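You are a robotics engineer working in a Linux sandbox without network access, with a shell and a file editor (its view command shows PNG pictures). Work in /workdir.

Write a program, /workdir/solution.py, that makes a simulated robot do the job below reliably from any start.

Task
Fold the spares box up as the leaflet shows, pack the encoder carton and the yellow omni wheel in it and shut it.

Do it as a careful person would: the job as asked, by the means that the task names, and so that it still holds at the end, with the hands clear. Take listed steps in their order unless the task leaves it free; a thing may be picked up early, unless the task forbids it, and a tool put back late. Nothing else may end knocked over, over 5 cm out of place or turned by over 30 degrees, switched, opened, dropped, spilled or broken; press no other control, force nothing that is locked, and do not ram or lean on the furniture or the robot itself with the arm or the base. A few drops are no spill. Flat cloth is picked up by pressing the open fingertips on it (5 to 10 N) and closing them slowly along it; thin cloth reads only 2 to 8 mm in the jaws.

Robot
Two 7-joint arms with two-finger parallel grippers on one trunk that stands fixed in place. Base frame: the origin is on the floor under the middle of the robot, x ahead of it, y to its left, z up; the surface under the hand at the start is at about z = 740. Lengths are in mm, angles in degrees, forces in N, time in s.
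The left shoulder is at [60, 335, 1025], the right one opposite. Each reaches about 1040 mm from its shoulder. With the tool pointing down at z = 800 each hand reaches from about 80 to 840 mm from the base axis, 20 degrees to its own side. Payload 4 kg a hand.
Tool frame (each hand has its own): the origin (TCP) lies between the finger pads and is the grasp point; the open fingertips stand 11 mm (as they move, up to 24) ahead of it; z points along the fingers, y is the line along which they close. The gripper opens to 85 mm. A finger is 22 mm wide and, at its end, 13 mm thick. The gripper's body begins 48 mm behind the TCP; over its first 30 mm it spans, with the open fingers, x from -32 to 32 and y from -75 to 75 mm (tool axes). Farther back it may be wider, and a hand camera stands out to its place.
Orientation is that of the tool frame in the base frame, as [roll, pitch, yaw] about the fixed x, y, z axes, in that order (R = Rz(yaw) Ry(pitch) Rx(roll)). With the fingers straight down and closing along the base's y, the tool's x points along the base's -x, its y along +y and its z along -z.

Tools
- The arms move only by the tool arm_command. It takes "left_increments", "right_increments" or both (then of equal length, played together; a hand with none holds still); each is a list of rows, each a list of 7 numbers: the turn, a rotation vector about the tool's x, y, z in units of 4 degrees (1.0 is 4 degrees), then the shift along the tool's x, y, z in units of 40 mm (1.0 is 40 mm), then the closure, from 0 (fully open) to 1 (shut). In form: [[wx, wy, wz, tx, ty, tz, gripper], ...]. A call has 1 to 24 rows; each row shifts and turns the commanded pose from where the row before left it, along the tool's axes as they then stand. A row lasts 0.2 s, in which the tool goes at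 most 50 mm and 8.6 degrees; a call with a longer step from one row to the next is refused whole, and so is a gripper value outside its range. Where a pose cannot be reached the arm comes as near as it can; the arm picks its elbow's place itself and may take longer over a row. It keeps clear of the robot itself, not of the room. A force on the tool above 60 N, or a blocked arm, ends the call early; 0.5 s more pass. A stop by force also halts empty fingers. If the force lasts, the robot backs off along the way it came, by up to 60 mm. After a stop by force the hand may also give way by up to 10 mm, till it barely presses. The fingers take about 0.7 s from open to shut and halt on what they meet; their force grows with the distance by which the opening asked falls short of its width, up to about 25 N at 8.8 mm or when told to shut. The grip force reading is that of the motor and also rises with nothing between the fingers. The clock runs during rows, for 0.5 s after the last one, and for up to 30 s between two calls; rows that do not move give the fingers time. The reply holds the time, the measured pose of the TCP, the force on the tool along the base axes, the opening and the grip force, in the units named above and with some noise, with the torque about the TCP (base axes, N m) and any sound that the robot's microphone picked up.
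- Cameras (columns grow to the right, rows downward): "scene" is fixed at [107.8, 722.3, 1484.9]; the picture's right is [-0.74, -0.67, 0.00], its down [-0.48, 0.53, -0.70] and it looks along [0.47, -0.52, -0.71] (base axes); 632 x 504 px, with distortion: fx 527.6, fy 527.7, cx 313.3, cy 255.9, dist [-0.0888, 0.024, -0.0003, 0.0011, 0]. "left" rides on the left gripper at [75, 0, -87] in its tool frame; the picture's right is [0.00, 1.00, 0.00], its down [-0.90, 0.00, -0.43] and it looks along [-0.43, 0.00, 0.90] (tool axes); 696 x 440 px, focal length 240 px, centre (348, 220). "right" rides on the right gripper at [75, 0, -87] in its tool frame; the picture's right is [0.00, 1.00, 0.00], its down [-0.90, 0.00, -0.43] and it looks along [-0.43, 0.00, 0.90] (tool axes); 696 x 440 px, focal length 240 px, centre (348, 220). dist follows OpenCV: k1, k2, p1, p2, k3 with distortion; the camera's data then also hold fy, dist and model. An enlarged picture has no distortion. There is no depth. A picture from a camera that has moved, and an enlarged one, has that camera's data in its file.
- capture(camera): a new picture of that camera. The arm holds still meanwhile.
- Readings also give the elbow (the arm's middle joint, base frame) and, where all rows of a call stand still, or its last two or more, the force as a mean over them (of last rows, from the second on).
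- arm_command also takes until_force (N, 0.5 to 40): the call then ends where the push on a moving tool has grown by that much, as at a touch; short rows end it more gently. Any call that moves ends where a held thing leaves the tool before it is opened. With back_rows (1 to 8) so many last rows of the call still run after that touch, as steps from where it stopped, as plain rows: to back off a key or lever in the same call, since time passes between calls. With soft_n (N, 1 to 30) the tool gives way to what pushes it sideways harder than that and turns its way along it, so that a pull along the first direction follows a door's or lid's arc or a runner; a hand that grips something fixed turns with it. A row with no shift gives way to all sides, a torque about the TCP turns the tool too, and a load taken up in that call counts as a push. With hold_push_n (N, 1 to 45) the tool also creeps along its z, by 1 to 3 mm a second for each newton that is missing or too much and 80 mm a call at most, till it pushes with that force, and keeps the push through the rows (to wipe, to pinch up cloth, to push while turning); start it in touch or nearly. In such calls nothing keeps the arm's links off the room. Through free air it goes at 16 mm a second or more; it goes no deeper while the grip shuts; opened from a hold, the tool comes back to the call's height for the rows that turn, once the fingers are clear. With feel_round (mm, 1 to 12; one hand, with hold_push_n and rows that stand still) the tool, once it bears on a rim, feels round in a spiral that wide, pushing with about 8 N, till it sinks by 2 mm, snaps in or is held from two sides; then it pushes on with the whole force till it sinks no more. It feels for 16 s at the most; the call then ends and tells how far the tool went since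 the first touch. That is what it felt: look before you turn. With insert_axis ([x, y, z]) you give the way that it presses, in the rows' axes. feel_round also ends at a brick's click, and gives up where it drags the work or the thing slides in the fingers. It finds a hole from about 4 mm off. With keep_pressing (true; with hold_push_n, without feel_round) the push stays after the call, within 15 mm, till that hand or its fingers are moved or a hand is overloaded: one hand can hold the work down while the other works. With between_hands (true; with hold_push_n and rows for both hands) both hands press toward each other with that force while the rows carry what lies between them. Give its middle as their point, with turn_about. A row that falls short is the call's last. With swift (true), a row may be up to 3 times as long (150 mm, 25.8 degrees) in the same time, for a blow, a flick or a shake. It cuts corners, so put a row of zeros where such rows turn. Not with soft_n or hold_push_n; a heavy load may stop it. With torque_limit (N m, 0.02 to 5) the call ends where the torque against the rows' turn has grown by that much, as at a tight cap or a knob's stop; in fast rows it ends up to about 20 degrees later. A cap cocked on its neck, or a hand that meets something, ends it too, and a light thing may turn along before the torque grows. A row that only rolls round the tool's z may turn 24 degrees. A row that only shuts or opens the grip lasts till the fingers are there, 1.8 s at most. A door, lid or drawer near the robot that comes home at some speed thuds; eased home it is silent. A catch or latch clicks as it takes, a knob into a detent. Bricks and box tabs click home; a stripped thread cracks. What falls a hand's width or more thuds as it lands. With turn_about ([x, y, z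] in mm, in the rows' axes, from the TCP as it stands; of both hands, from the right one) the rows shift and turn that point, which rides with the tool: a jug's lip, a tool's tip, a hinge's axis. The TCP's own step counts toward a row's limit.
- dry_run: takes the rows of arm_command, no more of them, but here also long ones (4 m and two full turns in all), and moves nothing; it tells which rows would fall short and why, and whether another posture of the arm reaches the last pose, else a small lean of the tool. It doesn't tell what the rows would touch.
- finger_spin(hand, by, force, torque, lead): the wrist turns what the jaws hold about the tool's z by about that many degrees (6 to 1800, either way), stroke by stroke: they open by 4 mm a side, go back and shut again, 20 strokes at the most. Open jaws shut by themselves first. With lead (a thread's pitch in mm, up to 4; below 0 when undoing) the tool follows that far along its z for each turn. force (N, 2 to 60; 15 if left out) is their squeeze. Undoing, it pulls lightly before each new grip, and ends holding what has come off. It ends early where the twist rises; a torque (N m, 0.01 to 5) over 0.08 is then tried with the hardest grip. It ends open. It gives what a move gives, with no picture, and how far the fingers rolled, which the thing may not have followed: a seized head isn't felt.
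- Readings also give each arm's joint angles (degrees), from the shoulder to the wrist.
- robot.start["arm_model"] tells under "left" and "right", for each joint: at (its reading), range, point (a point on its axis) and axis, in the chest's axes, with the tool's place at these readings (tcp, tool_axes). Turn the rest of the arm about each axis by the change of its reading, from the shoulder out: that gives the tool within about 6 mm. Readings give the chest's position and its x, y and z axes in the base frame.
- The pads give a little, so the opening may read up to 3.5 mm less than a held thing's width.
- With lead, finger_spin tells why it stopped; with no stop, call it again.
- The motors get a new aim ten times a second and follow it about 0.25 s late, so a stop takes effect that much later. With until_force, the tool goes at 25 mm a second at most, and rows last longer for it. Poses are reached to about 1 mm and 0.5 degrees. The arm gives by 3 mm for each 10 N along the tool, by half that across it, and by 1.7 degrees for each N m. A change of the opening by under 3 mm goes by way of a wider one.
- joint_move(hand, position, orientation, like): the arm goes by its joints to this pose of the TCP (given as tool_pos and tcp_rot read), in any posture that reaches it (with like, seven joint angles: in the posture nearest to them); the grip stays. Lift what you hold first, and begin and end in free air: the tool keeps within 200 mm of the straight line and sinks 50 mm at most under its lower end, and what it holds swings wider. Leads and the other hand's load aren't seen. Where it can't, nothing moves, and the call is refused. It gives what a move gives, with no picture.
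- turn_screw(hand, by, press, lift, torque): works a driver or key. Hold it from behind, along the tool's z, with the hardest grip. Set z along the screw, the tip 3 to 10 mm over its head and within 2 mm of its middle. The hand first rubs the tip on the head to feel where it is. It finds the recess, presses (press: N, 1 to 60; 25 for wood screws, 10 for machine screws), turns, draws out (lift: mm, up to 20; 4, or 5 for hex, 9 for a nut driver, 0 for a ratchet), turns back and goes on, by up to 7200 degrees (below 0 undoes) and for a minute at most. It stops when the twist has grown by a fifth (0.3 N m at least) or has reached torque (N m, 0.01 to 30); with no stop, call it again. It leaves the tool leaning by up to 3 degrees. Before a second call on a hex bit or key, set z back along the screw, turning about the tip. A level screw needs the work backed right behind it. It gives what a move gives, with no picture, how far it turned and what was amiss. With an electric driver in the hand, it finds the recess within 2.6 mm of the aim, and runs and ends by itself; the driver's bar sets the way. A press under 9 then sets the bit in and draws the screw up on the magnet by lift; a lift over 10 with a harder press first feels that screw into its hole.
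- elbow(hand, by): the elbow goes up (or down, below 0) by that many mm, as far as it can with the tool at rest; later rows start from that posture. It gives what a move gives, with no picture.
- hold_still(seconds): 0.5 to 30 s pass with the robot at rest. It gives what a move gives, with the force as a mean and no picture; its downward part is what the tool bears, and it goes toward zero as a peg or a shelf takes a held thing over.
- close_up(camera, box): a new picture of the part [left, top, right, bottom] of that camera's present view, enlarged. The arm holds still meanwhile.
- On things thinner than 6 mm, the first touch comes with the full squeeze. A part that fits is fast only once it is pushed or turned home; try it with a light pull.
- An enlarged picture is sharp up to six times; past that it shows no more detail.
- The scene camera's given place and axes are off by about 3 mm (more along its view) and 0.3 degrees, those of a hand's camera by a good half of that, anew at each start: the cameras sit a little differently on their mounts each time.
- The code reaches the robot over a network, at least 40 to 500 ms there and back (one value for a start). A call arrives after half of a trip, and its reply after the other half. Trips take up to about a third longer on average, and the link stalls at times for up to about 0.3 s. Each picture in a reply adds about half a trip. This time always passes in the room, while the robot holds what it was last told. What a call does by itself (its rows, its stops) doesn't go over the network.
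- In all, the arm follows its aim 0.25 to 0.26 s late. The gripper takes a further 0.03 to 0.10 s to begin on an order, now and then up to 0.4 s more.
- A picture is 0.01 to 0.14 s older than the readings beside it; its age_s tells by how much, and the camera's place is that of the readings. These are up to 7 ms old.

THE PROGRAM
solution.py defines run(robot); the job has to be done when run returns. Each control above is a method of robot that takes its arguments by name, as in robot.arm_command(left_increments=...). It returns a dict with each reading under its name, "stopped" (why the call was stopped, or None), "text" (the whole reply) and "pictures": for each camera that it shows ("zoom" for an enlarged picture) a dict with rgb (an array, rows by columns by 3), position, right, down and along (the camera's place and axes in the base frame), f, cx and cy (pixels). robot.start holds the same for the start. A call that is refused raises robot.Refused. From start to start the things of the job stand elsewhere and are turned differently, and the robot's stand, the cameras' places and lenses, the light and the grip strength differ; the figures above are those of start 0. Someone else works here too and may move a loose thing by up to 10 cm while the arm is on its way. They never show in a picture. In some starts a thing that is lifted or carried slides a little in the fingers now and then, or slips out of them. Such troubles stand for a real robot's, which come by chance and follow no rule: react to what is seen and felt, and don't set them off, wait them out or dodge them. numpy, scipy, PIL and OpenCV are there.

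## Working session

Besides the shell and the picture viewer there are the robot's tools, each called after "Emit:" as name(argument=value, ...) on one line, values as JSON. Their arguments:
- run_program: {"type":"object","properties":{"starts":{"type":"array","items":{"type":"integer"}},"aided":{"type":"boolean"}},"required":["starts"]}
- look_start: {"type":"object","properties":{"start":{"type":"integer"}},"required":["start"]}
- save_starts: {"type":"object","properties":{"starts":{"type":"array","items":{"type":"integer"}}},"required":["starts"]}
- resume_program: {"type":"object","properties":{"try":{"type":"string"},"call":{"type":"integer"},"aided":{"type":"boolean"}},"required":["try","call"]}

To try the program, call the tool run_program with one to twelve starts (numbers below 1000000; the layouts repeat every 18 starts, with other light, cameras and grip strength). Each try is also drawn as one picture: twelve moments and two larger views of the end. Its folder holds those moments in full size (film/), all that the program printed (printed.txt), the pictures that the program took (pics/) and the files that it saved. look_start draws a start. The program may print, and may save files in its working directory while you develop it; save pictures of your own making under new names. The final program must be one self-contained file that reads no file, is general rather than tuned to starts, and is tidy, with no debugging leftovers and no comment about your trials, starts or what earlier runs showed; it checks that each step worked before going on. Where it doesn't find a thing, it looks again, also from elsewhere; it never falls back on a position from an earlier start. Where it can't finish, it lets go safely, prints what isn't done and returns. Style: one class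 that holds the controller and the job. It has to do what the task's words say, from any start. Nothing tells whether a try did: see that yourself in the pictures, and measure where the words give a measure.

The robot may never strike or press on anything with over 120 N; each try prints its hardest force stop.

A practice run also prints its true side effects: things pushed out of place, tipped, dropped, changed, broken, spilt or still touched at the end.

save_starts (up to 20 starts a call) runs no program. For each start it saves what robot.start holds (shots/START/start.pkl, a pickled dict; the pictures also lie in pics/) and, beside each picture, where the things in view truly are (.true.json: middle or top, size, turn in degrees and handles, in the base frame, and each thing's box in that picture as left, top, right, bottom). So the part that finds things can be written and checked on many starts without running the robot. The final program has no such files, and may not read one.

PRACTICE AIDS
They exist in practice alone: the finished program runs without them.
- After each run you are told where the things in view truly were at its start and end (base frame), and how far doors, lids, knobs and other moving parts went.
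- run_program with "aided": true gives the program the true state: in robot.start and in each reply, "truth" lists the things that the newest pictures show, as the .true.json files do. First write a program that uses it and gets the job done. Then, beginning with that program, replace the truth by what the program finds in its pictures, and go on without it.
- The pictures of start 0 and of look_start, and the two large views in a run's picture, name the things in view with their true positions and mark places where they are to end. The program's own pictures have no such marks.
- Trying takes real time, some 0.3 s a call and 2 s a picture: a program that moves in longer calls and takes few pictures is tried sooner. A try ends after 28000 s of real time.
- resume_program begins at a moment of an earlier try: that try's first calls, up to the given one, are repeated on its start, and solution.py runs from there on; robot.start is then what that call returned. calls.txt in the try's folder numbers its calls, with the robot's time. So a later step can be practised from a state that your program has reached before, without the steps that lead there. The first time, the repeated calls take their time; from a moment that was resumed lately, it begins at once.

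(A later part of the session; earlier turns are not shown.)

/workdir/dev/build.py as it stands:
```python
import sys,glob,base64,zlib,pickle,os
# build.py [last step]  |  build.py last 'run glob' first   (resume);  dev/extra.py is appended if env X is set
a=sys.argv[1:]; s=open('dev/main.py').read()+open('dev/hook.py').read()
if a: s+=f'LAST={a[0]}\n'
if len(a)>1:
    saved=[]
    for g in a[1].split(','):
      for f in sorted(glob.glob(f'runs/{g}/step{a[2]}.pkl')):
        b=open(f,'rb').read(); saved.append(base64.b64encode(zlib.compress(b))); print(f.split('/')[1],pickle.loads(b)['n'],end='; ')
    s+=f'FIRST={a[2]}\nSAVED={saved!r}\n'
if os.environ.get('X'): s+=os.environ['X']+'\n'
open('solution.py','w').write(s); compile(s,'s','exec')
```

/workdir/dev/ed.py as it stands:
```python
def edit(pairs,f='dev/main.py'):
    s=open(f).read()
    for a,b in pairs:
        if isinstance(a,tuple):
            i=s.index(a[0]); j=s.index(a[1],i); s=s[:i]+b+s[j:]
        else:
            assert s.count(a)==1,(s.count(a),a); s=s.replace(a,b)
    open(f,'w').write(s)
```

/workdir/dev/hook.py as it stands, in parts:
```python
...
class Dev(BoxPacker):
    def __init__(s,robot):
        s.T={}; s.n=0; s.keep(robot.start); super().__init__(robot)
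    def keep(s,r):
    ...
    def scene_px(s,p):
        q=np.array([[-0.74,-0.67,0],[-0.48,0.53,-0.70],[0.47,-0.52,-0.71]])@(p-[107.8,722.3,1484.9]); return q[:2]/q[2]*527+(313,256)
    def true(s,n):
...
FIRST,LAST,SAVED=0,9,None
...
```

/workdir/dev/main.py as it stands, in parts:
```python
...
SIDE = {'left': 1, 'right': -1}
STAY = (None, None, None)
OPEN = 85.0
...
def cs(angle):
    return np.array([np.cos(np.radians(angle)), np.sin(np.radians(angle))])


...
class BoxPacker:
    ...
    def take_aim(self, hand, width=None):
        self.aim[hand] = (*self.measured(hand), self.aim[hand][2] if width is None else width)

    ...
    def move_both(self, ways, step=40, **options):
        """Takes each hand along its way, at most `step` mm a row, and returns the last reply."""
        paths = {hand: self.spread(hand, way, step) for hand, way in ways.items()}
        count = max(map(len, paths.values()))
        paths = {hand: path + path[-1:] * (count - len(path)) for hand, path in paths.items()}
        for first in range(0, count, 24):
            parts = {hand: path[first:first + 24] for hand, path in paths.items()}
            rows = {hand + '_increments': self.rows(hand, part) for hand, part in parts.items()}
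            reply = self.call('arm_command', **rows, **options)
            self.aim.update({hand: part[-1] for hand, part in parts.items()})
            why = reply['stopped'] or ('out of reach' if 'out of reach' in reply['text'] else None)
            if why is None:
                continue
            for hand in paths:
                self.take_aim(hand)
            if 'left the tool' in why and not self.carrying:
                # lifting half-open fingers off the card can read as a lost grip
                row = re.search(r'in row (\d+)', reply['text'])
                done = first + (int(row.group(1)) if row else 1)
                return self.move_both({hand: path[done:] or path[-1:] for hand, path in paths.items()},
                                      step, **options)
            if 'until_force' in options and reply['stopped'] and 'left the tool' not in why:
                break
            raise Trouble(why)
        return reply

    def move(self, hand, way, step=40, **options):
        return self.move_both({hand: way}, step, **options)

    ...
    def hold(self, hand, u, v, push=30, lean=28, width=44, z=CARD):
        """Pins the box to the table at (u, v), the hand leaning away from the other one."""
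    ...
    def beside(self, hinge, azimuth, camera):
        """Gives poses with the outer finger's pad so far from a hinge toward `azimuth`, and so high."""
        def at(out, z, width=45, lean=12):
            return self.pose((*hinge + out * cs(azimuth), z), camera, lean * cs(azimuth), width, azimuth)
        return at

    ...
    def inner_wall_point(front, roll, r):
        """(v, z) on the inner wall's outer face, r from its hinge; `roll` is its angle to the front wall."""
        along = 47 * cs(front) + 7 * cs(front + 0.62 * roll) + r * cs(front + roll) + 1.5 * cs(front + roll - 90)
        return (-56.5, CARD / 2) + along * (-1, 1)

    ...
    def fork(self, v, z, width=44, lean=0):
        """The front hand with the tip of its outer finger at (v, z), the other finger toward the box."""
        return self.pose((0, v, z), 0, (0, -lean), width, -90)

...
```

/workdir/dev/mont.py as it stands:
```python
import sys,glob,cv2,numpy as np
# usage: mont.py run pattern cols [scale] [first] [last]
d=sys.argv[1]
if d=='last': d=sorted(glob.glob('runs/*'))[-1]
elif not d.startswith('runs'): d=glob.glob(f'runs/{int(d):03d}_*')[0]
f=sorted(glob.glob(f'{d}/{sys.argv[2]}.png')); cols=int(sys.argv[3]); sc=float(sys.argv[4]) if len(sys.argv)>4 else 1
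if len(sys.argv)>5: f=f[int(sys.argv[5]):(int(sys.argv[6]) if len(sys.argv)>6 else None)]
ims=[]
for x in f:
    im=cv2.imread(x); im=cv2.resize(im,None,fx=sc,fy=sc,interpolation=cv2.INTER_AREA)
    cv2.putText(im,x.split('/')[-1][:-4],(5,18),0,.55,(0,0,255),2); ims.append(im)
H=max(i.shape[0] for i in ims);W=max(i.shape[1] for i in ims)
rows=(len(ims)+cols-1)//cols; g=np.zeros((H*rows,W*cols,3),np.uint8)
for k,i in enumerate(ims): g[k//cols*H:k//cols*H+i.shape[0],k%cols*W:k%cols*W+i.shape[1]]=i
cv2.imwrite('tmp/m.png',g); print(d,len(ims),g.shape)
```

```bash
cd /workdir; python3 dev/sum.py; for s in 0 9; do grep -E "crease_front F|close_front F" runs/046_start$s/log.txt | cut -c1-150 | head -14; grep -E "crease_front|close_front" runs/046_start$s/forces.txt | awk '{printf $NF" "}'; echo; done
```

```text
## 046_start0 Stopped: the inner wall meets something. Not done: locking the front w
    cal [466.8 42.9 448.7] 159s S-=89/88 S+=87/86 E+-=86/87 E--=85/87 E++=87/84 E-+=86/85 front=41/47 top=13/4 inner=9/14 
    TROUBLE 166 lock_front the inner wall meets something
    
    RETRY lock_front () 1
    front=88/48 top=102/29 inner=81/73 
    RETRY lock_front () 2
    front=91/52 top=104/30 inner=80/73 
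    RETRY lock_front () 3
    front=90/51 top=101/31 inner=85/73
## 046_start3 Stopped: it does not stay as it should. Not done: locking the front wa
    cal [440.  89.2 269.2] 54s S-=90/90 S-=79/90 S+=86/86 E+-=82/84 E--=68/68 E++=87/84 E-+=88/86 front=-7/-0 top=20/39 inner=29 
    RETRY crease_front () 1
    front=-1/-0 top=24/40 inner=31 
    RETRY crease_front () 2
    front=-1/-0 top=24/42 inner=31
## 046_start9 Stopped: the inner wall meets something. Not done: locking the front w
    cal [470.3 -19.8 90. ] 91s S-=89/88 S+=87/86 E+-=66/66 E--=68/69 E++=87/85 E-+=86/84 
    RETRY square_sides () 1
    front=40/47 top=15/6 inner=6/11 ERR@133[ 0.4  3.6 -0.3] front=44/53 top=15/6 inner=5/7 ERR@158[ 1.7  4.7 -0.3] 
    RETRY lock_front () 1
    front=21/55 top=68/49 inner=41/12 ERR@188[ 0.2  6.3 -0.7] 
    RETRY lock_front () 2
    
    TROUBLE 196 lock_front the inner wall meets something
    
    RETRY lock_front () 3
    
    TROUBLE 212 lock_front the inner wall meets something
   
## 046_start15 Stopped: the inner wall meets something. Not done: locking the front w
    cal [472.2 -24.7 267.6] 55s S-=92/91 S-=83/91 S+=87/86 E+-=85/86 E--=68/69 E++=88/86 E-+=87/85 front=43/47 top=9/4 inner=8/9 ERR@106[ 1.1 -3.2 -0. ] front=52/48 top=19/20 inner=10/11 ERR@133[ 0.4  3.8 -0.7] 
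    RETRY lock_front () 1
    front=46/52 top=33/20 inner=26/33 
    RETRY lock_front () 2
    front=56/51 top=46/28 inner=36/69 
    RETRY lock_front () 3
    
    TROUBLE 192 lock_front the inner wall meets something
   
   152 crease_front F [-1. -4. -0.] w 45.2 tip [ -1.8 -75.6  49.7] box [ 0.8 -0.9] front=15 top=13 inner=25 back=2 E+-=87 E--=88
   154 crease_front F [ -3. -10.   4.] w 46.1 tip [ -0.8 -11.6  88.7] box [ 0.8 -0.9] front=92 top=13 inner=14 back=4 E+-=99 E--=114
   156 crease_front F [ 0. -1. -1.] w 43.8 tip [ -1.3 -77.9 112.8] box [ 0.8 -0.9] front=47 top=4 inner=14 back=1 E+-=87 E--=97
   160 close_front F [ 0. -1.  0.] w 43.5 tip [  0.5 -83.9  69.3] box [-0.1 -3.5] front=69 top=7 inner=19 back=1 E+-=87 E--=97
   162 close_front F [-1. -4.  2.] w 46.3 tip [  0.3 -27.8  72.7] box [-0.1 -3.5] front=91 top=22 inner=34 back=2 E+-=93 E--=97
   164 close_front F [-1. -5.  5.] w 50.6 tip [  0.1 -13.9  43.3] box [-0.1 -3.5] front=91 top=32 inner=58 back=1 E+-=95 E--=97
   166 close_front F [-2. -4. 16.] w 49.4 tip [  0.8 -16.   32.6] box [-0.1 -2.5] front=90 top=21 inner=86 back=1 E+-=92 E--=97
   176 close_front F [-0.  1.  0.] w 44.4 tip [ -1.3 -83.3  72. ] box [ 0.6 21.5] front=52 top=15 inner=51 back=0 E+-=87 E--=87
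   178 close_front F [-0.  0.  1.] w 44.4 tip [ -1.3 -28.6  70.3] box [ 0.6 21.5] front=71 top=16 inner=55 back=0 E+-=87 E--=88
   180 close_front F [1. 1. 4.] w 44.7 tip [ -0.5 -14.2  43.7] box [ 0.7 20.5] front=81 top=28 inner=94 back=0 E+-=88 E--=89
   182 close_front F [-1.  2.  4.] w 38.4 tip [ -0.1 -18.6  26.4] box [ 0.7 20.5] front=89 top=30 inner=124 back=0 E+-=90 E--=90
   184 close_front F [0. 5. 5.] w 35.1 tip [  0.4 -20.5  10.8] box [ 0.7 20.5] front=91 top=38 inner=129 back=0 E+-=90 E--=90
   186 close_front F [ 1. 15. -7.] w 16.5 tip [ -0.7 -35.8   9.8] box [ 0.1 12.5] front=91 top=54 inner=124 back=0 E+-=90 E--=90
   188 close_front F [ 2. 16. -2.] w 9.3 tip [ -1.3 -38.3   9.3] box [ 0.2 10.5] front=91 top=58 inner=121 back=0 E+-=90 E--=90
34 36 35 36 36 36 34 35 35 35 34 35 30 31 31 30 31 31 31 31 2 4 3 3 4 4 5 4 6 6 4 
   127 crease_front F [-0. -4. -0.] w 45.2 tip [  0.4 -76.6  52.4] box [-0.1 -0.8] front=19 top=14 inner=20 back=0 E+-=68 E--=69
   129 crease_front F [-0. -4.  1.] w 45.2 tip [-0.3 -8.9 91.3] box [-0.1 -0.8] front=94 top=12 inner=15 back=2 E+-=108 E--=111
   131 crease_front F [-1. -0.  0.] w 44.4 tip [ -0.8 -78.8 114.8] box [-0.2 -1.8] front=47 top=6 inner=11 back=2 E+-=84 E--=85
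   135 close_front F [-1. -0. -0.] w 44.4 tip [  0.5 -84.2  69.8] box [-0.5 -3.6] front=35 top=5 inner=17 back=1 E+-=84 E--=85
   137 close_front F [-0. -3.  3.] w 46.2 tip [  0.5 -29.5  72.7] box [-0.5 -3.6] front=87 top=1 inner=9 back=1 E+-=89 E--=89
   139 close_front F [-0. -1.  1.] w 56.4 tip [  0.1 -18.9  65.4] box [-0.5 -0.6] front=76 top=5 inner=13 back=0 E+-=86 E--=86
   142 close_front F [-2. -2. 11.] w 38.3 tip [  1.4 -21.5  26.3] box [-0.5 -0.6] front=88 top=5 inner=15 back=0 E+-=89 E--=89
   144 close_front F [-8. -4. 39.] w 37.5 tip [  1.9 -22.   25.4] box [-0.5 -0.6] front=88 top=3 inner=16 back=-0 E+-=89 E--=89
   146 close_front F [-5. -4. 30.] w 15.3 tip [  2.2 -43.   26.3] box [-0.5 -0.6] front=90 top=-2 inner=5 back=0 E+-=90 E--=90
   148 close_front F [-5. -9. 31.] w 3.6 tip [  2.8 -53.5  26. ] box [-0.4  0.4] front=92 top=-2 inner=-5 back=0 E+-=97 E--=99
   150 close_front F [ 0. -1.  0.] w 29.9 tip [ -0. -37.  69.] box [-0.4  0.4] front=72 top=7 inner=9 back=6 E+-=84 E--=85
   160 close_front F [-0. -0. -0.] w 44.3 tip [ -0.5 -81.7  68.3] box [-0.8  5.3] front=67 top=8 inner=11 back=2 E+-=84 E--=84
   162 close_front F [-0. -3.  1.] w 45.0 tip [  0.5 -28.4  70.6] box [0.2 5.3] front=96 top=18 inner=22 back=3 E+-=117 E--=121
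   164 close_front F [-0.  3. 11.] w 50.1 tip [ 1.6 -8.9 45.3] box [-0.8 12.3] front=83 top=54 inner=34 back=2 E+-=107 E--=106
29 29 28 27 27 4 3 2 2 1 4 4 5 3 3 0 1 0 1 0 1 1 1 0 -1 -0 2 33 32 33 32 
```

```bash
cd /workdir && grep -E "crease_front F|look" runs/046_start3/log.txt | cut -c1-150 | tail -15; grep -E "break_cr|crease_front|square" runs/046_start3/forces.txt | tail -14 | head -9; ls runs/046_start3/pics | grep zoom | head -20 | tr '\n' ' '; python3 dev/mont.py runs/046_start3 'pics/*zoom' 3 0.7 0 3; python3 - <<'E'
from PIL import Image
import glob
a=Image.open('/workdir/tmp/m.png'); fs=sorted(glob.glob('/workdir/runs/046_start3/fit*.png'))[-5:-2]
print(fs,a.size)
im=Image.new('RGB',(max(a.width,1461),a.height+308)); im.paste(a,(0,0))
for i,f in enumerate(fs): im.paste(Image.open(f).resize((487,308)),(i*487,a.height))
im.save('/workdir/tmp/m.png')
E
```

```text
99 226s look 0.03 [442.2  89.3 269.3] err [-0.8 -1.7 -0.7]
   102 crease_front F [-0. -5.  1.] w 45.4 tip [  0.3 -78.2  50.5] box [ 0.8 -2.7] front=-0 top=38 inner=41 back=0 E+-=84 E--=68
   104 crease_front F [0. 0. 0.] w 44.5 tip [-0.6 -8.3 88.7] box [ 1.8 -2.7] front=-0 top=39 inner=18 back=0 E+-=84 E--=69
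   106 crease_front F [ 0.  1. -1.] w 44.5 tip [  1.2 -81.  113.1] box [ 1.8 -2.7] front=-0 top=39 inner=18 back=0 E+-=84 E--=69
108 239s look 0.02 [442.6  89.5 269.6] err [-1.4 -2.5 -0.4] front=-7/-0 top=20/39 inner=29
   110 crease_front F [-1. -0.  2.] w 44.3 tip [   0.5 -122.3   11.4] box [ 1.4 -2.5] front=-0 top=21 inner=13 back=0 E+-=84 E--=69
   112 crease_front F [ 0. -2.  1.] w 44.3 tip [  1.4 -74.5  51.4] box [ 1.4 -2.5] front=-0 top=61 inner=26 back=0 E+-=84 E--=69
   114 crease_front F [ 0. -0.  0.] w 43.5 tip [-0.2 -5.9 89. ] box [ 1.4 -2.5] front=-0 top=40 inner=18 back=0 E+-=84 E--=69
   116 crease_front F [ 1. -0. -0.] w 43.5 tip [  1.9 -77.3 115. ] box [ 1.4 -2.5] front=-0 top=40 inner=18 back=0 E+-=84 E--=69
118 255s look 0.02 [443.1  89.9 269.6] err [-0.9 -2.1 -0.4] front=-1/-0 top=24/40 inner=31
   120 crease_front F [0. 0. 1.] w 44.2 tip [   0.4 -126.6   13.9] box [ 0.9 -2.1] front=-1 top=22 inner=12 back=0 E+-=84 E--=69
   122 crease_front F [ 1. -1.  0.] w 44.2 tip [  1.7 -75.9  50.9] box [ 0.9 -2.1] front=-0 top=58 inner=24 back=0 E+-=84 E--=69
   124 crease_front F [-0.  0. -0.] w 44.2 tip [ 1.3 -7.6 88.9] box [ 0.9 -2.1] front=-0 top=42 inner=18 back=1 E+-=84 E--=69
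   126 crease_front F [ 1.  1. -0.] w 44.2 tip [  2.3 -78.5 114.8] box [ 0.9 -2.1] front=-0 top=42 inner=18 back=1 E+-=84 E--=69
128 272s look 0.03 [443.2  89.2 269.7] err [-0.8 -2.8 -0.3] front=-1/-0 top=24/42 inner=31
97 224.1 break_crease l [ -2.  -15.1   7.5] 85.4 hold 36
98 225.7 break_crease l [ 0.4 -0.6 -0.9] 85.0 hold 36
100 228.2 break_crease l [ 0.1 -0.1  0.7] 45.4 hold 37
101 231.2 crease_front l [-0.4 -5.5  1.3] 45.4 hold 37
103 234.9 crease_front l [0.  0.  0.1] 44.5 hold 35
105 237.6 crease_front l [ 0.2  0.8 -0.7] 44.5 hold 33
109 243.5 crease_front l [-1.3 -0.4  1.7] 44.3 hold 33
111 246.8 crease_front l [ 0.5 -1.8  0.9] 44.3 hold 34
113 250.6 crease_front l [ 0.1 -0.   0.1] 43.5 hold 33
128_zoom.json 128_zoom.png 130_zoom.json 130_zoom.png 133_zoom.json 133_zoom.png 137_zoom.json 137_zoom.png 139_zoom.json 139_zoom.png 142_zoom.json 142_zoom.png 144_zoom.json 144_zoom.png 148_zoom.json 148_zoom.png 151_zoom.json 151_zoom.png 153_zoom.json 153_zoom.png runs/046_start3 3 (353, 1326, 3)
['/workdir/runs/046_start3/fit095.png', '/workdir/runs/046_start3/fit099.png', '/workdir/runs/046_start3/fit108.png'] (1326, 353)
```

View /workdir/tmp/m.png

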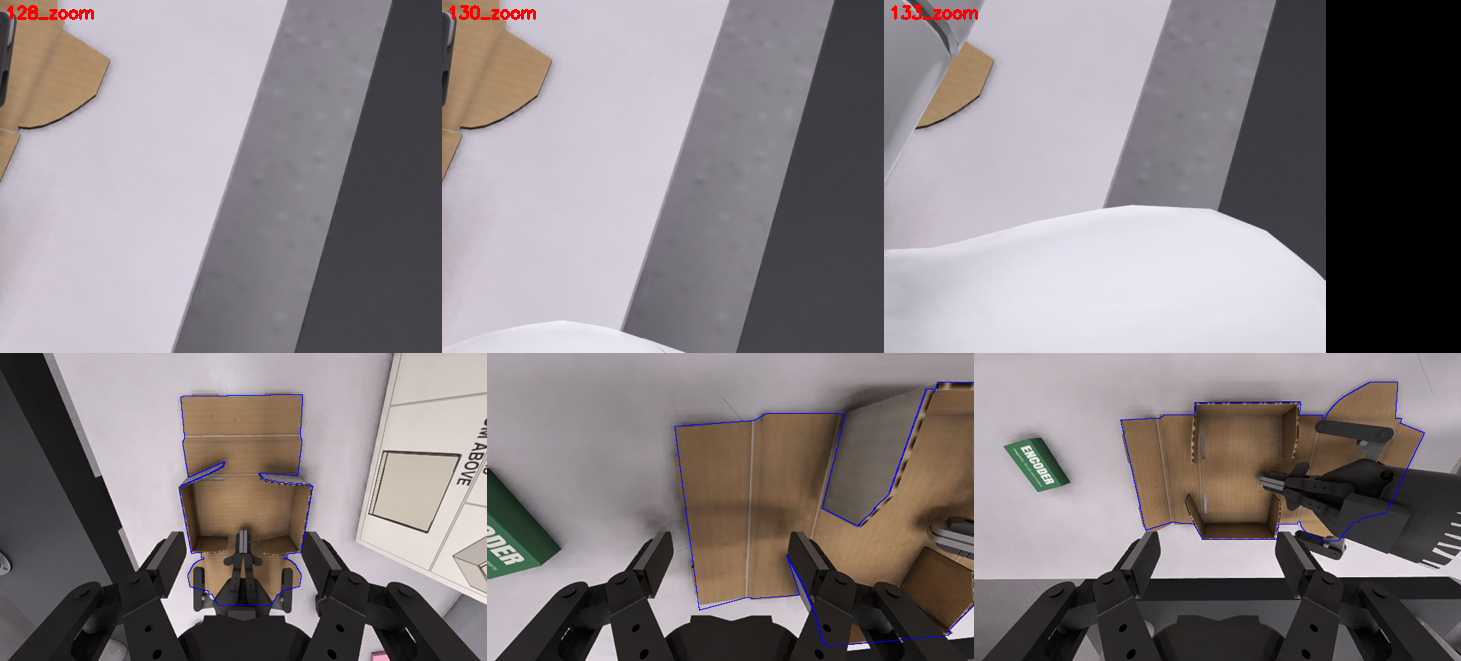

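```bash
cd /workdir && python3 - <<'E'
import sys; sys.path.insert(0,'dev')
from ed import edit
edit([("""        q=np.array([[-0.74,-0.67,0],[-0.48,0.53,-0.70],[0.47,-0.52,-0.71]])@(p-[107.8,722.3,1484.9]); return q[:2]/q[2]*527+(313,256)""",
"""        c=s.cam0; q=np.array([c['right'],c['down'],c['along']])@(p-c['position']); return q[:2]/q[2]*c['f']+(c['cx'],c['cy'])"""),
("s.T={}; s.n=0;","s.cam0={k:v for k,v in robot.start['pictures'].get('scene',{}).items() if k!='rgb'}; s.T={}; s.n=0;")],'dev/hook.py')
edit([("""            for hand in paths:
                self.take_aim(hand)
""","""            self.after_stop(paths)
"""),
("""    def move(self, hand, way""",'''    def after_stop(self, moved):
        """A stop leaves both hands aiming where they are, so one that pins the box has to press anew."""
        aims = dict(self.aim)
        for hand in SIDE:
            self.take_aim(hand)
        if self.held and self.held[0] not in moved:
            self.move(self.held[0], [aims[self.held[0]], STAY], 8)

    def move(self, hand, way''')],'dev/main.py')
open('dev/x1.py','w').write('''
def xp(s):
    hand=s.front_hand
    s.hold(s.lid_hand,0,HV,push=35,lean=43,width=0)
    at=s.beside(np.array((0,-106)),-90,0); length=50.5
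    s.move(hand,[at(length+9,z,OPEN,4.5) for z in (90,6)]+[at(length+o,-3.5,OPEN,4.5) for o in (9,7,2,-3,-8)])
    bite=[(length-15,-3.5)]+[(length-15,z) for z in (-1,1,3,5,7,10)]+[cs(a)*(length-15,length-7.5) for a in (24,40)]
    for p in bite: s.move(hand,[at(*p,OPEN,4.5),STAY,STAY])
    s.move(hand,[at(*p,OPEN,4.5) for p in [length*cs(34)-(10,0),length*cs(25)-(2,0),(length+3,15),(length+10,12)]])
    s.move(hand,[s.fork(-168,3,lean=12)]+[s.fork(v,z,lean=12) for v,z in [(-158,2),(-151,2)]+[s.inner_wall_point(2,r,46)+(3.4,-8.8) for r in (16,25,35,48,60,72)]+[s.inner_wall_point(5,82,36),s.inner_wall_point(6,92,35)]]+[STAY]*2,10)
    s.move(hand,[s.fork(*s.inner_wall_point(20,96,32),lean=12),STAY,STAY],10)
Dev.fold_sides=xp; LAST=2; HV=43
TRACE={'xp':['front','top','inner','back']}; TRACE_CAMS=['own']
''')
E
X="$(cat dev/x1.py)" python3 dev/build.py 2
```

```text
(no output)
```

Emit:
run_program(starts=[3,15,16], aided=true)

```text
start 3: the program ran to its end; ended at 125 s after 76 calls; force stops 0; side effects: none; picture: runs/047_start3/film.png
truly, at the start (base frame, mm): spares box middle [471.0, 153.0, 741.0], turned -179.0 degrees; encoder carton middle [464.0, 374.0, 749.0], turned -167.0 degrees; spares box inside top [471.0, 151.0, 743.0], turned -179.0 degrees; yellow omni wheel middle [336.0, -240.0, 748.0], turned 156.0 degrees; spares box inner wall middle [468.0, 287.0, 741.0], turned to 0.0 degrees (shut 90.0, open 0.0); spares box right lid wing middle [381.0, -7.0, 741.0], turned to 0.0 degrees (shut 90.0, open 0.0); spares box wall top middle [468.0, 260.0, 741.0], turned to -0.0 degrees (shut 90.0, open 0.0); leaflet middle [714.0, 240.0, 873.0], turned -85.0 degrees; spares box left front ear middle [574.0, 238.0, 741.0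], turned to -0.0 degrees (shut 90.0, open 0.0); spares box front wall middle [469.0, 233.0, 741.0], turned to -0.0 degrees (shut 90.0, open 0.0); spares box right back ear middle [368.0, 71.0, 741.0], turned to 0.0 degrees (shut 90.0, open 0.0); spares box lid middle [475.0, -2.0, 741.0], turned to -0.0 degrees (shut 90.0, open 0.0); spares box lid flap middle [477.0, -73.0, 741.0], turned to 0.0 degrees (shut 90.0, open 0.0); spares box back wall middle [473.0, 73.0, 741.0], turned to -0.0 degrees (shut 90.0, open 0.0); spares box right side middle [366.0, 150.0, 741.0], turned to -0.0 degrees (shut 90.0, open 0.0); spares box right front ear middle [364.0, 233.0, 741.0], turned to -0.0 degrees (shut 90.0, open 0.0)
truly, at the end (base frame, mm): spares box middle [431.0, 68.0, 741.0], turned 176.0 degrees; encoder carton middle [464.0, 374.0, 749.0], turned -167.0 degrees; spares box inside top [431.0, 66.0, 743.0], turned 176.0 degrees; yellow omni wheel middle [336.0, -240.0, 748.0], turned 156.0 degrees; spares box inner wall middle [439.0, 193.0, 768.0], turned to 10.2 degrees (shut 90.0, open 0.0); spares box wall top middle [438.0, 174.0, 750.0], turned to 27.6 degrees (shut 90.0, open 0.0); spares box lid flap middle [416.0, -157.0, 742.0], turned to -0.0 degrees (shut 90.0, open 0.0); spares box front wall middle [436.0, 148.0, 745.0], turned to 7.6 degrees (shut 90.0, open 0.0); leaflet middle [714.0, 240.0, 873.0], turned -85.0 degrees; spares box right front ear middle [332.0, 157.0, 742.0], turned to 0.2 degrees (shut 90.0, open 0.0); spares box left front ear middle [541.0, 143.0, 742.0], turned to 0.0 degrees (shut 90.0, open 0.0); spares box lid middle [421.0, -87.0, 742.0], turned to -0.1 degrees (shut 90.0, open 0.0)
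truly, parts that move: spares box inner wall turns from 90 (shut) to 0 (open) degrees: 0 at the start, 0 to 26.1 on the way, 10.2 at the end; spares box right lid wing turns from 90 (shut) to 0 (open) degrees: 0 at the start, 0 to 0 on the way, 0 at the end; spares box wall top turns from 90 (shut) to 0 (open) degrees: -0 at the start, -0 to 59.8 on the way, 27.6 at the end; spares box left front ear turns from 90 (shut) to 0 (open) degrees: -0 at the start, -0 to -0 on the way, 0 at the end; spares box front wall turns from 90 (shut) to 0 (open) degrees: -0 at the start, -0.2 to 29 on the way, 7.6 at the end; spares box right back ear turns from 90 (shut) to 0 (open) degrees: 0 at the start, 0 to 0.2 on the way, 0.2 at the end; spares box lid turns from 90 (shut) to 0 (open) degrees: -0 at the start, -0.1 to -0 on the way, -0.1 at the end; spares box lid flap turns from 90 (shut) to 0 (open) degrees: 0 at the start, 0 to 0 on the way, -0 at the end
The box is folded, packed and shut.

start 15: the program ran to its end; ended at 115 s after 63 calls; force stops 0; side effects: none; picture: runs/047_start15/film.png
truly, at the start (base frame, mm): spares box middle [464.0, -99.0, 741.0], turned 180.0 degrees; encoder carton middle [416.0, 211.0, 749.0], turned 123.0 degrees; spares box inside top [464.0, -101.0, 743.0], turned 180.0 degrees; yellow omni wheel middle [292.0, -497.0, 748.0], turned 161.0 degrees; spares box left front ear middle [569.0, -17.0, 741.0], turned to -0.0 degrees (shut 90.0, open 0.0); spares box inner wall middle [464.0, 34.0, 741.0], turned to 0.0 degrees (shut 90.0, open 0.0); spares box wall top middle [464.0, 8.0, 741.0], turned to -0.0 degrees (shut 90.0, open 0.0); spares box front wall middle [464.0, -19.0, 741.0], turned to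 -0.0 degrees (shut 90.0, open 0.0); spares box left side middle [569.0, -99.0, 741.0], turned to -0.0 degrees (shut 90.0, open 0.0); leaflet middle [787.0, -97.0, 873.0], turned -88.0 degrees; spares box right front ear middle [359.0, -17.0, 741.0], turned to -0.0 degrees (shut 90.0, open 0.0); spares box left back ear middle [569.0, -179.0, 741.0], turned to 0.0 degrees (shut 90.0, open 0.0); spares box right side middle [359.0, -99.0, 741.0], turned to -0.0 degrees (shut 90.0, open 0.0); spares box back wall middle [464.0, -179.0, 741.0], turned to -0.0 degrees (shut 90.0, open 0.0); orange ball middle [456.0, -405.0, 765.0], turned 106.0 degrees; spares box right back ear middle [359.0, -179.0, 741.0], turned to 0.0 degrees (shut 90.0, open 0.0)
truly, at the end (base frame, mm): spares box middle [471.0, -25.0, 741.0], turned 178.0 degrees; encoder carton middle [416.0, 211.0, 749.0], turned 123.0 degrees; spares box inside top [471.0, -26.0, 743.0], turned 178.0 degrees; yellow omni wheel middle [292.0, -497.0, 748.0], turned 161.0 degrees; orange ball middle [456.0, -405.0, 765.0], turned 106.0 degrees; ball dish middle [456.0, -405.0, 749.0], turned -77.0 degrees; spares box lid flap middle [462.0, -250.0, 742.0], turned to -0.0 degrees (shut 90.0, open 0.0); spares box lid middle [465.0, -180.0, 742.0], turned to -0.0 degrees (shut 90.0, open 0.0); spares box right lid wing middle [371.0, -179.0, 742.0], turned to 0.0 degrees (shut 90.0, open 0.0); spares box left lid wing middle [559.0, -186.0, 742.0], turned to -0.0 degrees (shut 90.0, open 0.0); spares box inner wall middle [476.0, 100.0, 769.0], turned to 10.6 degrees (shut 90.0, open 0.0); spares box back wall middle [468.0, -105.0, 742.0], turned to 0.0 degrees (shut 90.0, open 0.0); spares box right back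 ear middle [363.0, -100.0, 742.0], turned to 0.2 degrees (shut 90.0, open 0.0)
truly, parts that move: spares box left front ear turns from 90 (shut) to 0 (open) degrees: -0 at the start, -0 to 0.1 on the way, 0.1 at the end; spares box inner wall turns from 90 (shut) to 0 (open) degrees: 0 at the start, 0 to 26.8 on the way, 10.6 at the end; spares box wall top turns from 90 (shut) to 0 (open) degrees: -0 at the start, -0 to 59.2 on the way, 27.7 at the end; spares box front wall turns from 90 (shut) to 0 (open) degrees: -0 at the start, -0.2 to 29.5 on the way, 8.2 at the end; spares box left side turns from 90 (shut) to 0 (open) degrees: -0 at the start, -0 to 0.2 on the way, 0.2 at the end; spares box right front ear turns from 90 (shut) to 0 (open) degrees: -0 at the start, -0 to 0.1 on the way, 0.1 at the end; spares box left back ear turns from 90 (shut) to 0 (open) degrees: 0 at the start, 0 to 0.2 on the way, 0.2 at the end; spares box right side turns from 90 (shut) to 0 (open) degrees: -0 at the start, -0 to 0.2 on the way, 0.2 at the end
The box is folded, packed and shut.

start 16: the program ran to its end; ended at 118 s after 63 calls; force stops 0; side effects: none; picture: runs/047_start16/film.png
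truly, at the start (base frame, mm): spares box middle [482.0, 30.0, 741.0], turned 9.0 degrees; encoder carton middle [577.0, 352.0, 749.0], turned -125.0 degrees; spares box inside top [482.0, 31.0, 743.0], turned 9.0 degrees; yellow omni wheel middle [664.0, -135.0, 748.0], turned -31.0 degrees; spares box inner wall middle [502.0, -102.0, 741.0], turned to 0.0 degrees (shut 90.0, open 0.0); spares box wall top middle [498.0, -76.0, 741.0], turned to -0.0 degrees (shut 90.0, open 0.0); spares box front wall middle [494.0, -50.0, 741.0], turned to -0.0 degrees (shut 90.0, open 0.0); spares box right front ear middle [599.0, -36.0, 741.0], turned to -0.0 degrees (shut 90.0, open 0.0); spares box left front ear middle [391.0, -67.0, 741.0], turned to -0.0 degrees (shut 90.0, open 0.0); spares box right side middle [586.0, 46.0, 741.0], turned to -0.0 degrees (shut 90.0, open 0.0); spares box left side middle [378.0, 14.0, 741.0], turned to -0.0 degrees (shut 90.0, open 0.0); orange ball middle [670.0, -280.0, 765.0], turned 106.0 degrees; spares box lid flap middle [448.0, 253.0, 741.0], turned to 0.0 degrees (shut 90.0, open 0.0); spares box back wall middle [470.0, 109.0, 741.0], turned to -0.0 degrees (shut 90.0, open 0.0); ball dish middle [670.0, -280.0, 749.0], turned -77.0 degrees; spares box right back ear middle [574.0, 124.0, 741.0], turned to 0.0 degrees (shut 90.0, open 0.0)
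truly, at the end (base frame, mm): spares box middle [489.0, 61.0, 742.0], turned 0.0 degrees; encoder carton middle [577.0, 352.0, 749.0], turned -125.0 degrees; spares box inside top [489.0, 63.0, 743.0], turned 0.0 degrees; yellow omni wheel middle [664.0, -135.0, 748.0], turned -31.0 degrees; spares box lid flap middle [491.0, 287.0, 742.0], turned to 0.0 degrees (shut 90.0, open 0.0); spares box left lid wing middle [396.0, 220.0, 742.0], turned to 0.1 degrees (shut 90.0, open 0.0); spares box lid middle [490.0, 217.0, 742.0], turned to 0.2 degrees (shut 90.0, open 0.0); orange ball middle [670.0, -280.0, 765.0], turned 106.0 degrees; spares box right lid wing middle [584.0, 219.0, 742.0], turned to 0.0 degrees (shut 90.0, open 0.0); ball dish middle [670.0, -280.0, 749.0], turned -77.0 degrees; spares box left back ear middle [385.0, 142.0, 742.0], turned to 1.3 degrees (shut 90.0, open 0.0); spares box back wall middle [490.0, 142.0, 742.0], turned to -0.1 degrees (shut 90.0, open 0.0); spares box right back ear middle [595.0, 140.0, 742.0], turned to 1.3 degrees (shut 90.0, open 0.0)
truly, parts that move: spares box inner wall turns from 90 (shut) to 0 (open) degrees: 0 at the start, 0 to 71.6 on the way, 35.8 at the end; spares box wall top turns from 90 (shut) to 0 (open) degrees: -0 at the start, -0 to 20.9 on the way, 8.3 at the end; spares box front wall turns from 90 (shut) to 0 (open) degrees: -0 at the start, -0.2 to 21.2 on the way, 6.8 at the end; spares box right front ear turns from 90 (shut) to 0 (open) degrees: -0 at the start, -0 to 0.1 on the way, 0.1 at the end; spares box left front ear turns from 90 (shut) to 0 (open) degrees: -0 at the start, -0 to 0.1 on the way, 0.1 at the end; spares box right side turns from 90 (shut) to 0 (open) degrees: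 -0 at the start, -0 to 0.2 on the way, 0.2 at the end; spares box left side turns from 90 (shut) to 0 (open) degrees: -0 at the start, -0 to 0.2 on the way, 0.2 at the end; spares box lid flap turns from 90 (shut) to 0 (open) degrees: 0 at the start, 0 to 0 on the way, 0 at the end
The box is folded, packed and shut.
```

```bash
cd /workdir && for d in runs/047*; do echo $d; grep -E " xp F|!!" $d/log.txt | sed 's/xp F//; s/w 8[0-9.]* //' | cut -c1-120; done
```

```text
runs/047_start15
   31  [ -0. -12.  10.] tip [ -0.1 -71.1   5. ] box [-0.8 -1.5] front=-0 top=-0 inner=-0 back=0
   33  [ -1. -20.   9.] tip [  0.4 -70.9   4. ] box [-0.8 -1.5] front=-0 top=-0 inner=-0 back=0
   35  [ -1. -21.   6.] tip [  0.3 -70.9   4.4] box [-0.8 -1.5] front=-0 top=-0 inner=0 back=0
   37  [  0. -20.   3.] tip [  0.1 -70.8   4.9] box [-0.8 -1.5] front=-0 top=0 inner=0 back=0
   39  [  1. -20.   0.] tip [ -0.2 -70.3   6.3] box [-0.8 -1.5] front=-0 top=1 inner=1 back=0
   41  [ -0. -20.   1.] tip [ -0.1 -70.    7.9] box [-0.7 -0.5] front=-0 top=2 inner=2 back=0
   43  [  0. -20.   2.] tip [ -0.3 -69.3  11.2] box [-0.7 -0.5] front=-0 top=4 inner=4 back=0
   45  [  0. -18.   3.] tip [ -0.4 -68.7  14.7] box [-0.7 -0.5] front=-0 top=6 inner=6 back=0
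   47  [ -1. -18.   5.] tip [ -0.2 -65.9  22.6] box [-0.7 -0.5] front=-0 top=10 inner=11 back=0
   49  [ -2. -17.   9.] tip [  0.2 -59.   34.3] box [-0.7 -0.5] front=-0 top=15 inner=25 back=0
   51  [-0.  1.  0.] tip [ -1.5 -81.   18.6] box [-0.7 -0.5] front=1 top=2 inner=9 back=0
   53  [ 0. -4.  1.] w 45.3 tip [ -0.5 -60.4  57.9] box [-0.7 -0.5] front=16 top=50 inner=27 back=0
   55  [ 1. -3.  1.] w 45.3 tip [ -0.5 -47.1  63.6] box [-0.7 -0.5] front=24 top=59 inner=26 back=0
runs/047_start16
   31  [ 0. -9.  7.] tip [  1.4 -70.3   5.3] box [-0.5 -0.4] front=-0 top=0 inner=0 back=0
   33  [ -0. -18.   9.] tip [  1.8 -70.    4.3] box [-0.5 -0.4] front=-0 top=-0 inner=0 back=0
   35  [  1. -17.   5.] tip [  1.7 -70.    4.7] box [-0.5 -0.4] front=-0 top=-0 inner=0 back=0
   37  [ -0. -17.   2.] tip [  1.7 -69.8   5.1] box [-0.5 -0.4] front=-0 top=0 inner=0 back=0
   39  [  0. -17.   0.] tip [  1.8 -69.4   6.9] box [ 0.5 -0.4] front=-0 top=1 inner=1 back=0
   41  [  2. -17.   0.] tip [  1.5 -69.3   9.1] box [ 0.5 -0.4] front=-0 top=2 inner=2 back=0
   43  [  1. -17.   1.] tip [  1.5 -68.8  11.3] box [ 0.5 -0.4] front=-0 top=4 inner=4 back=0
   45  [  2. -16.   2.] tip [  1.2 -68.4  14. ] box [0.5 0.6] front=-0 top=5 inner=6 back=0
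   47  [ -0. -17.   4.] tip [  1.4 -65.6  22.6] box [0.5 0.6] front=-0 top=10 inner=11 back=0
   49  [ -0. -16.   8.] tip [  1.4 -58.7  34.1] box [0.5 0.6] front=-0 top=15 inner=24 back=0
   51  [1. 0. 1.] tip [  0.9 -80.9  18.7] box [0.5 0.6] front=0 top=2 inner=8 back=0
   53  [-1. -3.  1.] w 44.7 tip [  0.9 -61.2  57.5] box [0.5 0.6] front=12 top=21 inner=63 back=0
   55  [ 1. -3.  1.] w 44.7 tip [  0.8 -47.7  63.5] box [0.5 0.6] front=21 top=21 inner=72 back=0
runs/047_start3
   44  [  0. -11.   9.] tip [  2.1 -70.2   5.4] box [ 0.1 -0.5] front=-0 top=-0 inner=-0 back=0
   46  [  1. -21.  11.] tip [  2.4 -69.9   4.6] box [ 0.1 -0.5] front=-0 top=-0 inner=-0 back=0
   48  [  2. -20.   5.] tip [  2.1 -69.7   5.3] box [ 0.1 -0.5] front=-0 top=-0 inner=0 back=0
   50  [  2. -19.   1.] tip [  0.8 -69.2   6.2] box [0.2 0.5] front=-0 top=0 inner=0 back=0
   52  [  1. -18.   1.] tip [  0.9 -68.7   7.9] box [0.2 0.5] front=-0 top=1 inner=1 back=0
   54  [  1. -18.   1.] tip [  0.7 -68.3   9.9] box [0.2 0.5] front=-0 top=2 inner=2 back=0
   56  [  1. -19.   2.] tip [  0.7 -68.1  12.4] box [0.2 0.5] front=-0 top=4 inner=4 back=0
   58  [  1. -18.   2.] tip [  0.8 -67.4  15.6] box [0.2 0.5] front=-0 top=6 inner=6 back=0
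   60  [  1. -18.   5.] tip [  0.7 -64.6  23.6] box [0.2 0.5] front=-0 top=11 inner=12 back=0
   62  [ -1. -16.   8.] tip [  0.9 -57.8  35.4] box [0.2 0.5] front=-0 top=16 inner=24 back=0
   64  [-1.  0.  0.] tip [  0.8 -81.8  19. ] box [0.2 0.5] front=1 top=2 inner=8 back=0
   66  [ 1. -4.  1.] w 45.2 tip [  0.9 -62.   57.8] box [0.2 0.5] front=14 top=49 inner=26 back=0
   68  [ 0. -4.  0.] w 45.2 tip [  0.9 -47.4  63.9] box [0.2 0.5] front=22 top=60 inner=26 back=0
```

```bash
cd /workdir && python3 -c "
from PIL import Image
import glob
fs=['runs/046_start9/fit133.png',sorted(glob.glob('runs/046_start0/fit*.png'))[-3]]
im=Image.new('RGB',(1500,620))
for i,f in enumerate(fs): im.paste(Image.open(f).crop((60,20,480,367)).resize((750,620),Image.LANCZOS),(i*750,0))
im.save('tmp/m.png'); print(fs)"; grep look runs/046_start0/log.txt | tail -4
```

```text
['runs/046_start9/fit133.png', 'runs/046_start0/fit198.png']
158 364s look 0.03 [471.3  42.5 447.1] err [0.3 2.5 0.1] front=41/47 top=13/4 inner=9/14
198 420s look 0.04 [471.5  54.7 446.6] err [-0.5  1.7 -0.4] front=88/48 top=102/29 inner=81/73
223 454s look 0.04 [472.7  50.1 447.2] err [-0.3  1.1  0.2] front=91/52 top=104/30 inner=80/73
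247 490s look 0.04 [472.4  41.9 447. ] err [ 0.4  1.9 -0. ] front=90/51 top=101/31 inner=85/73
```

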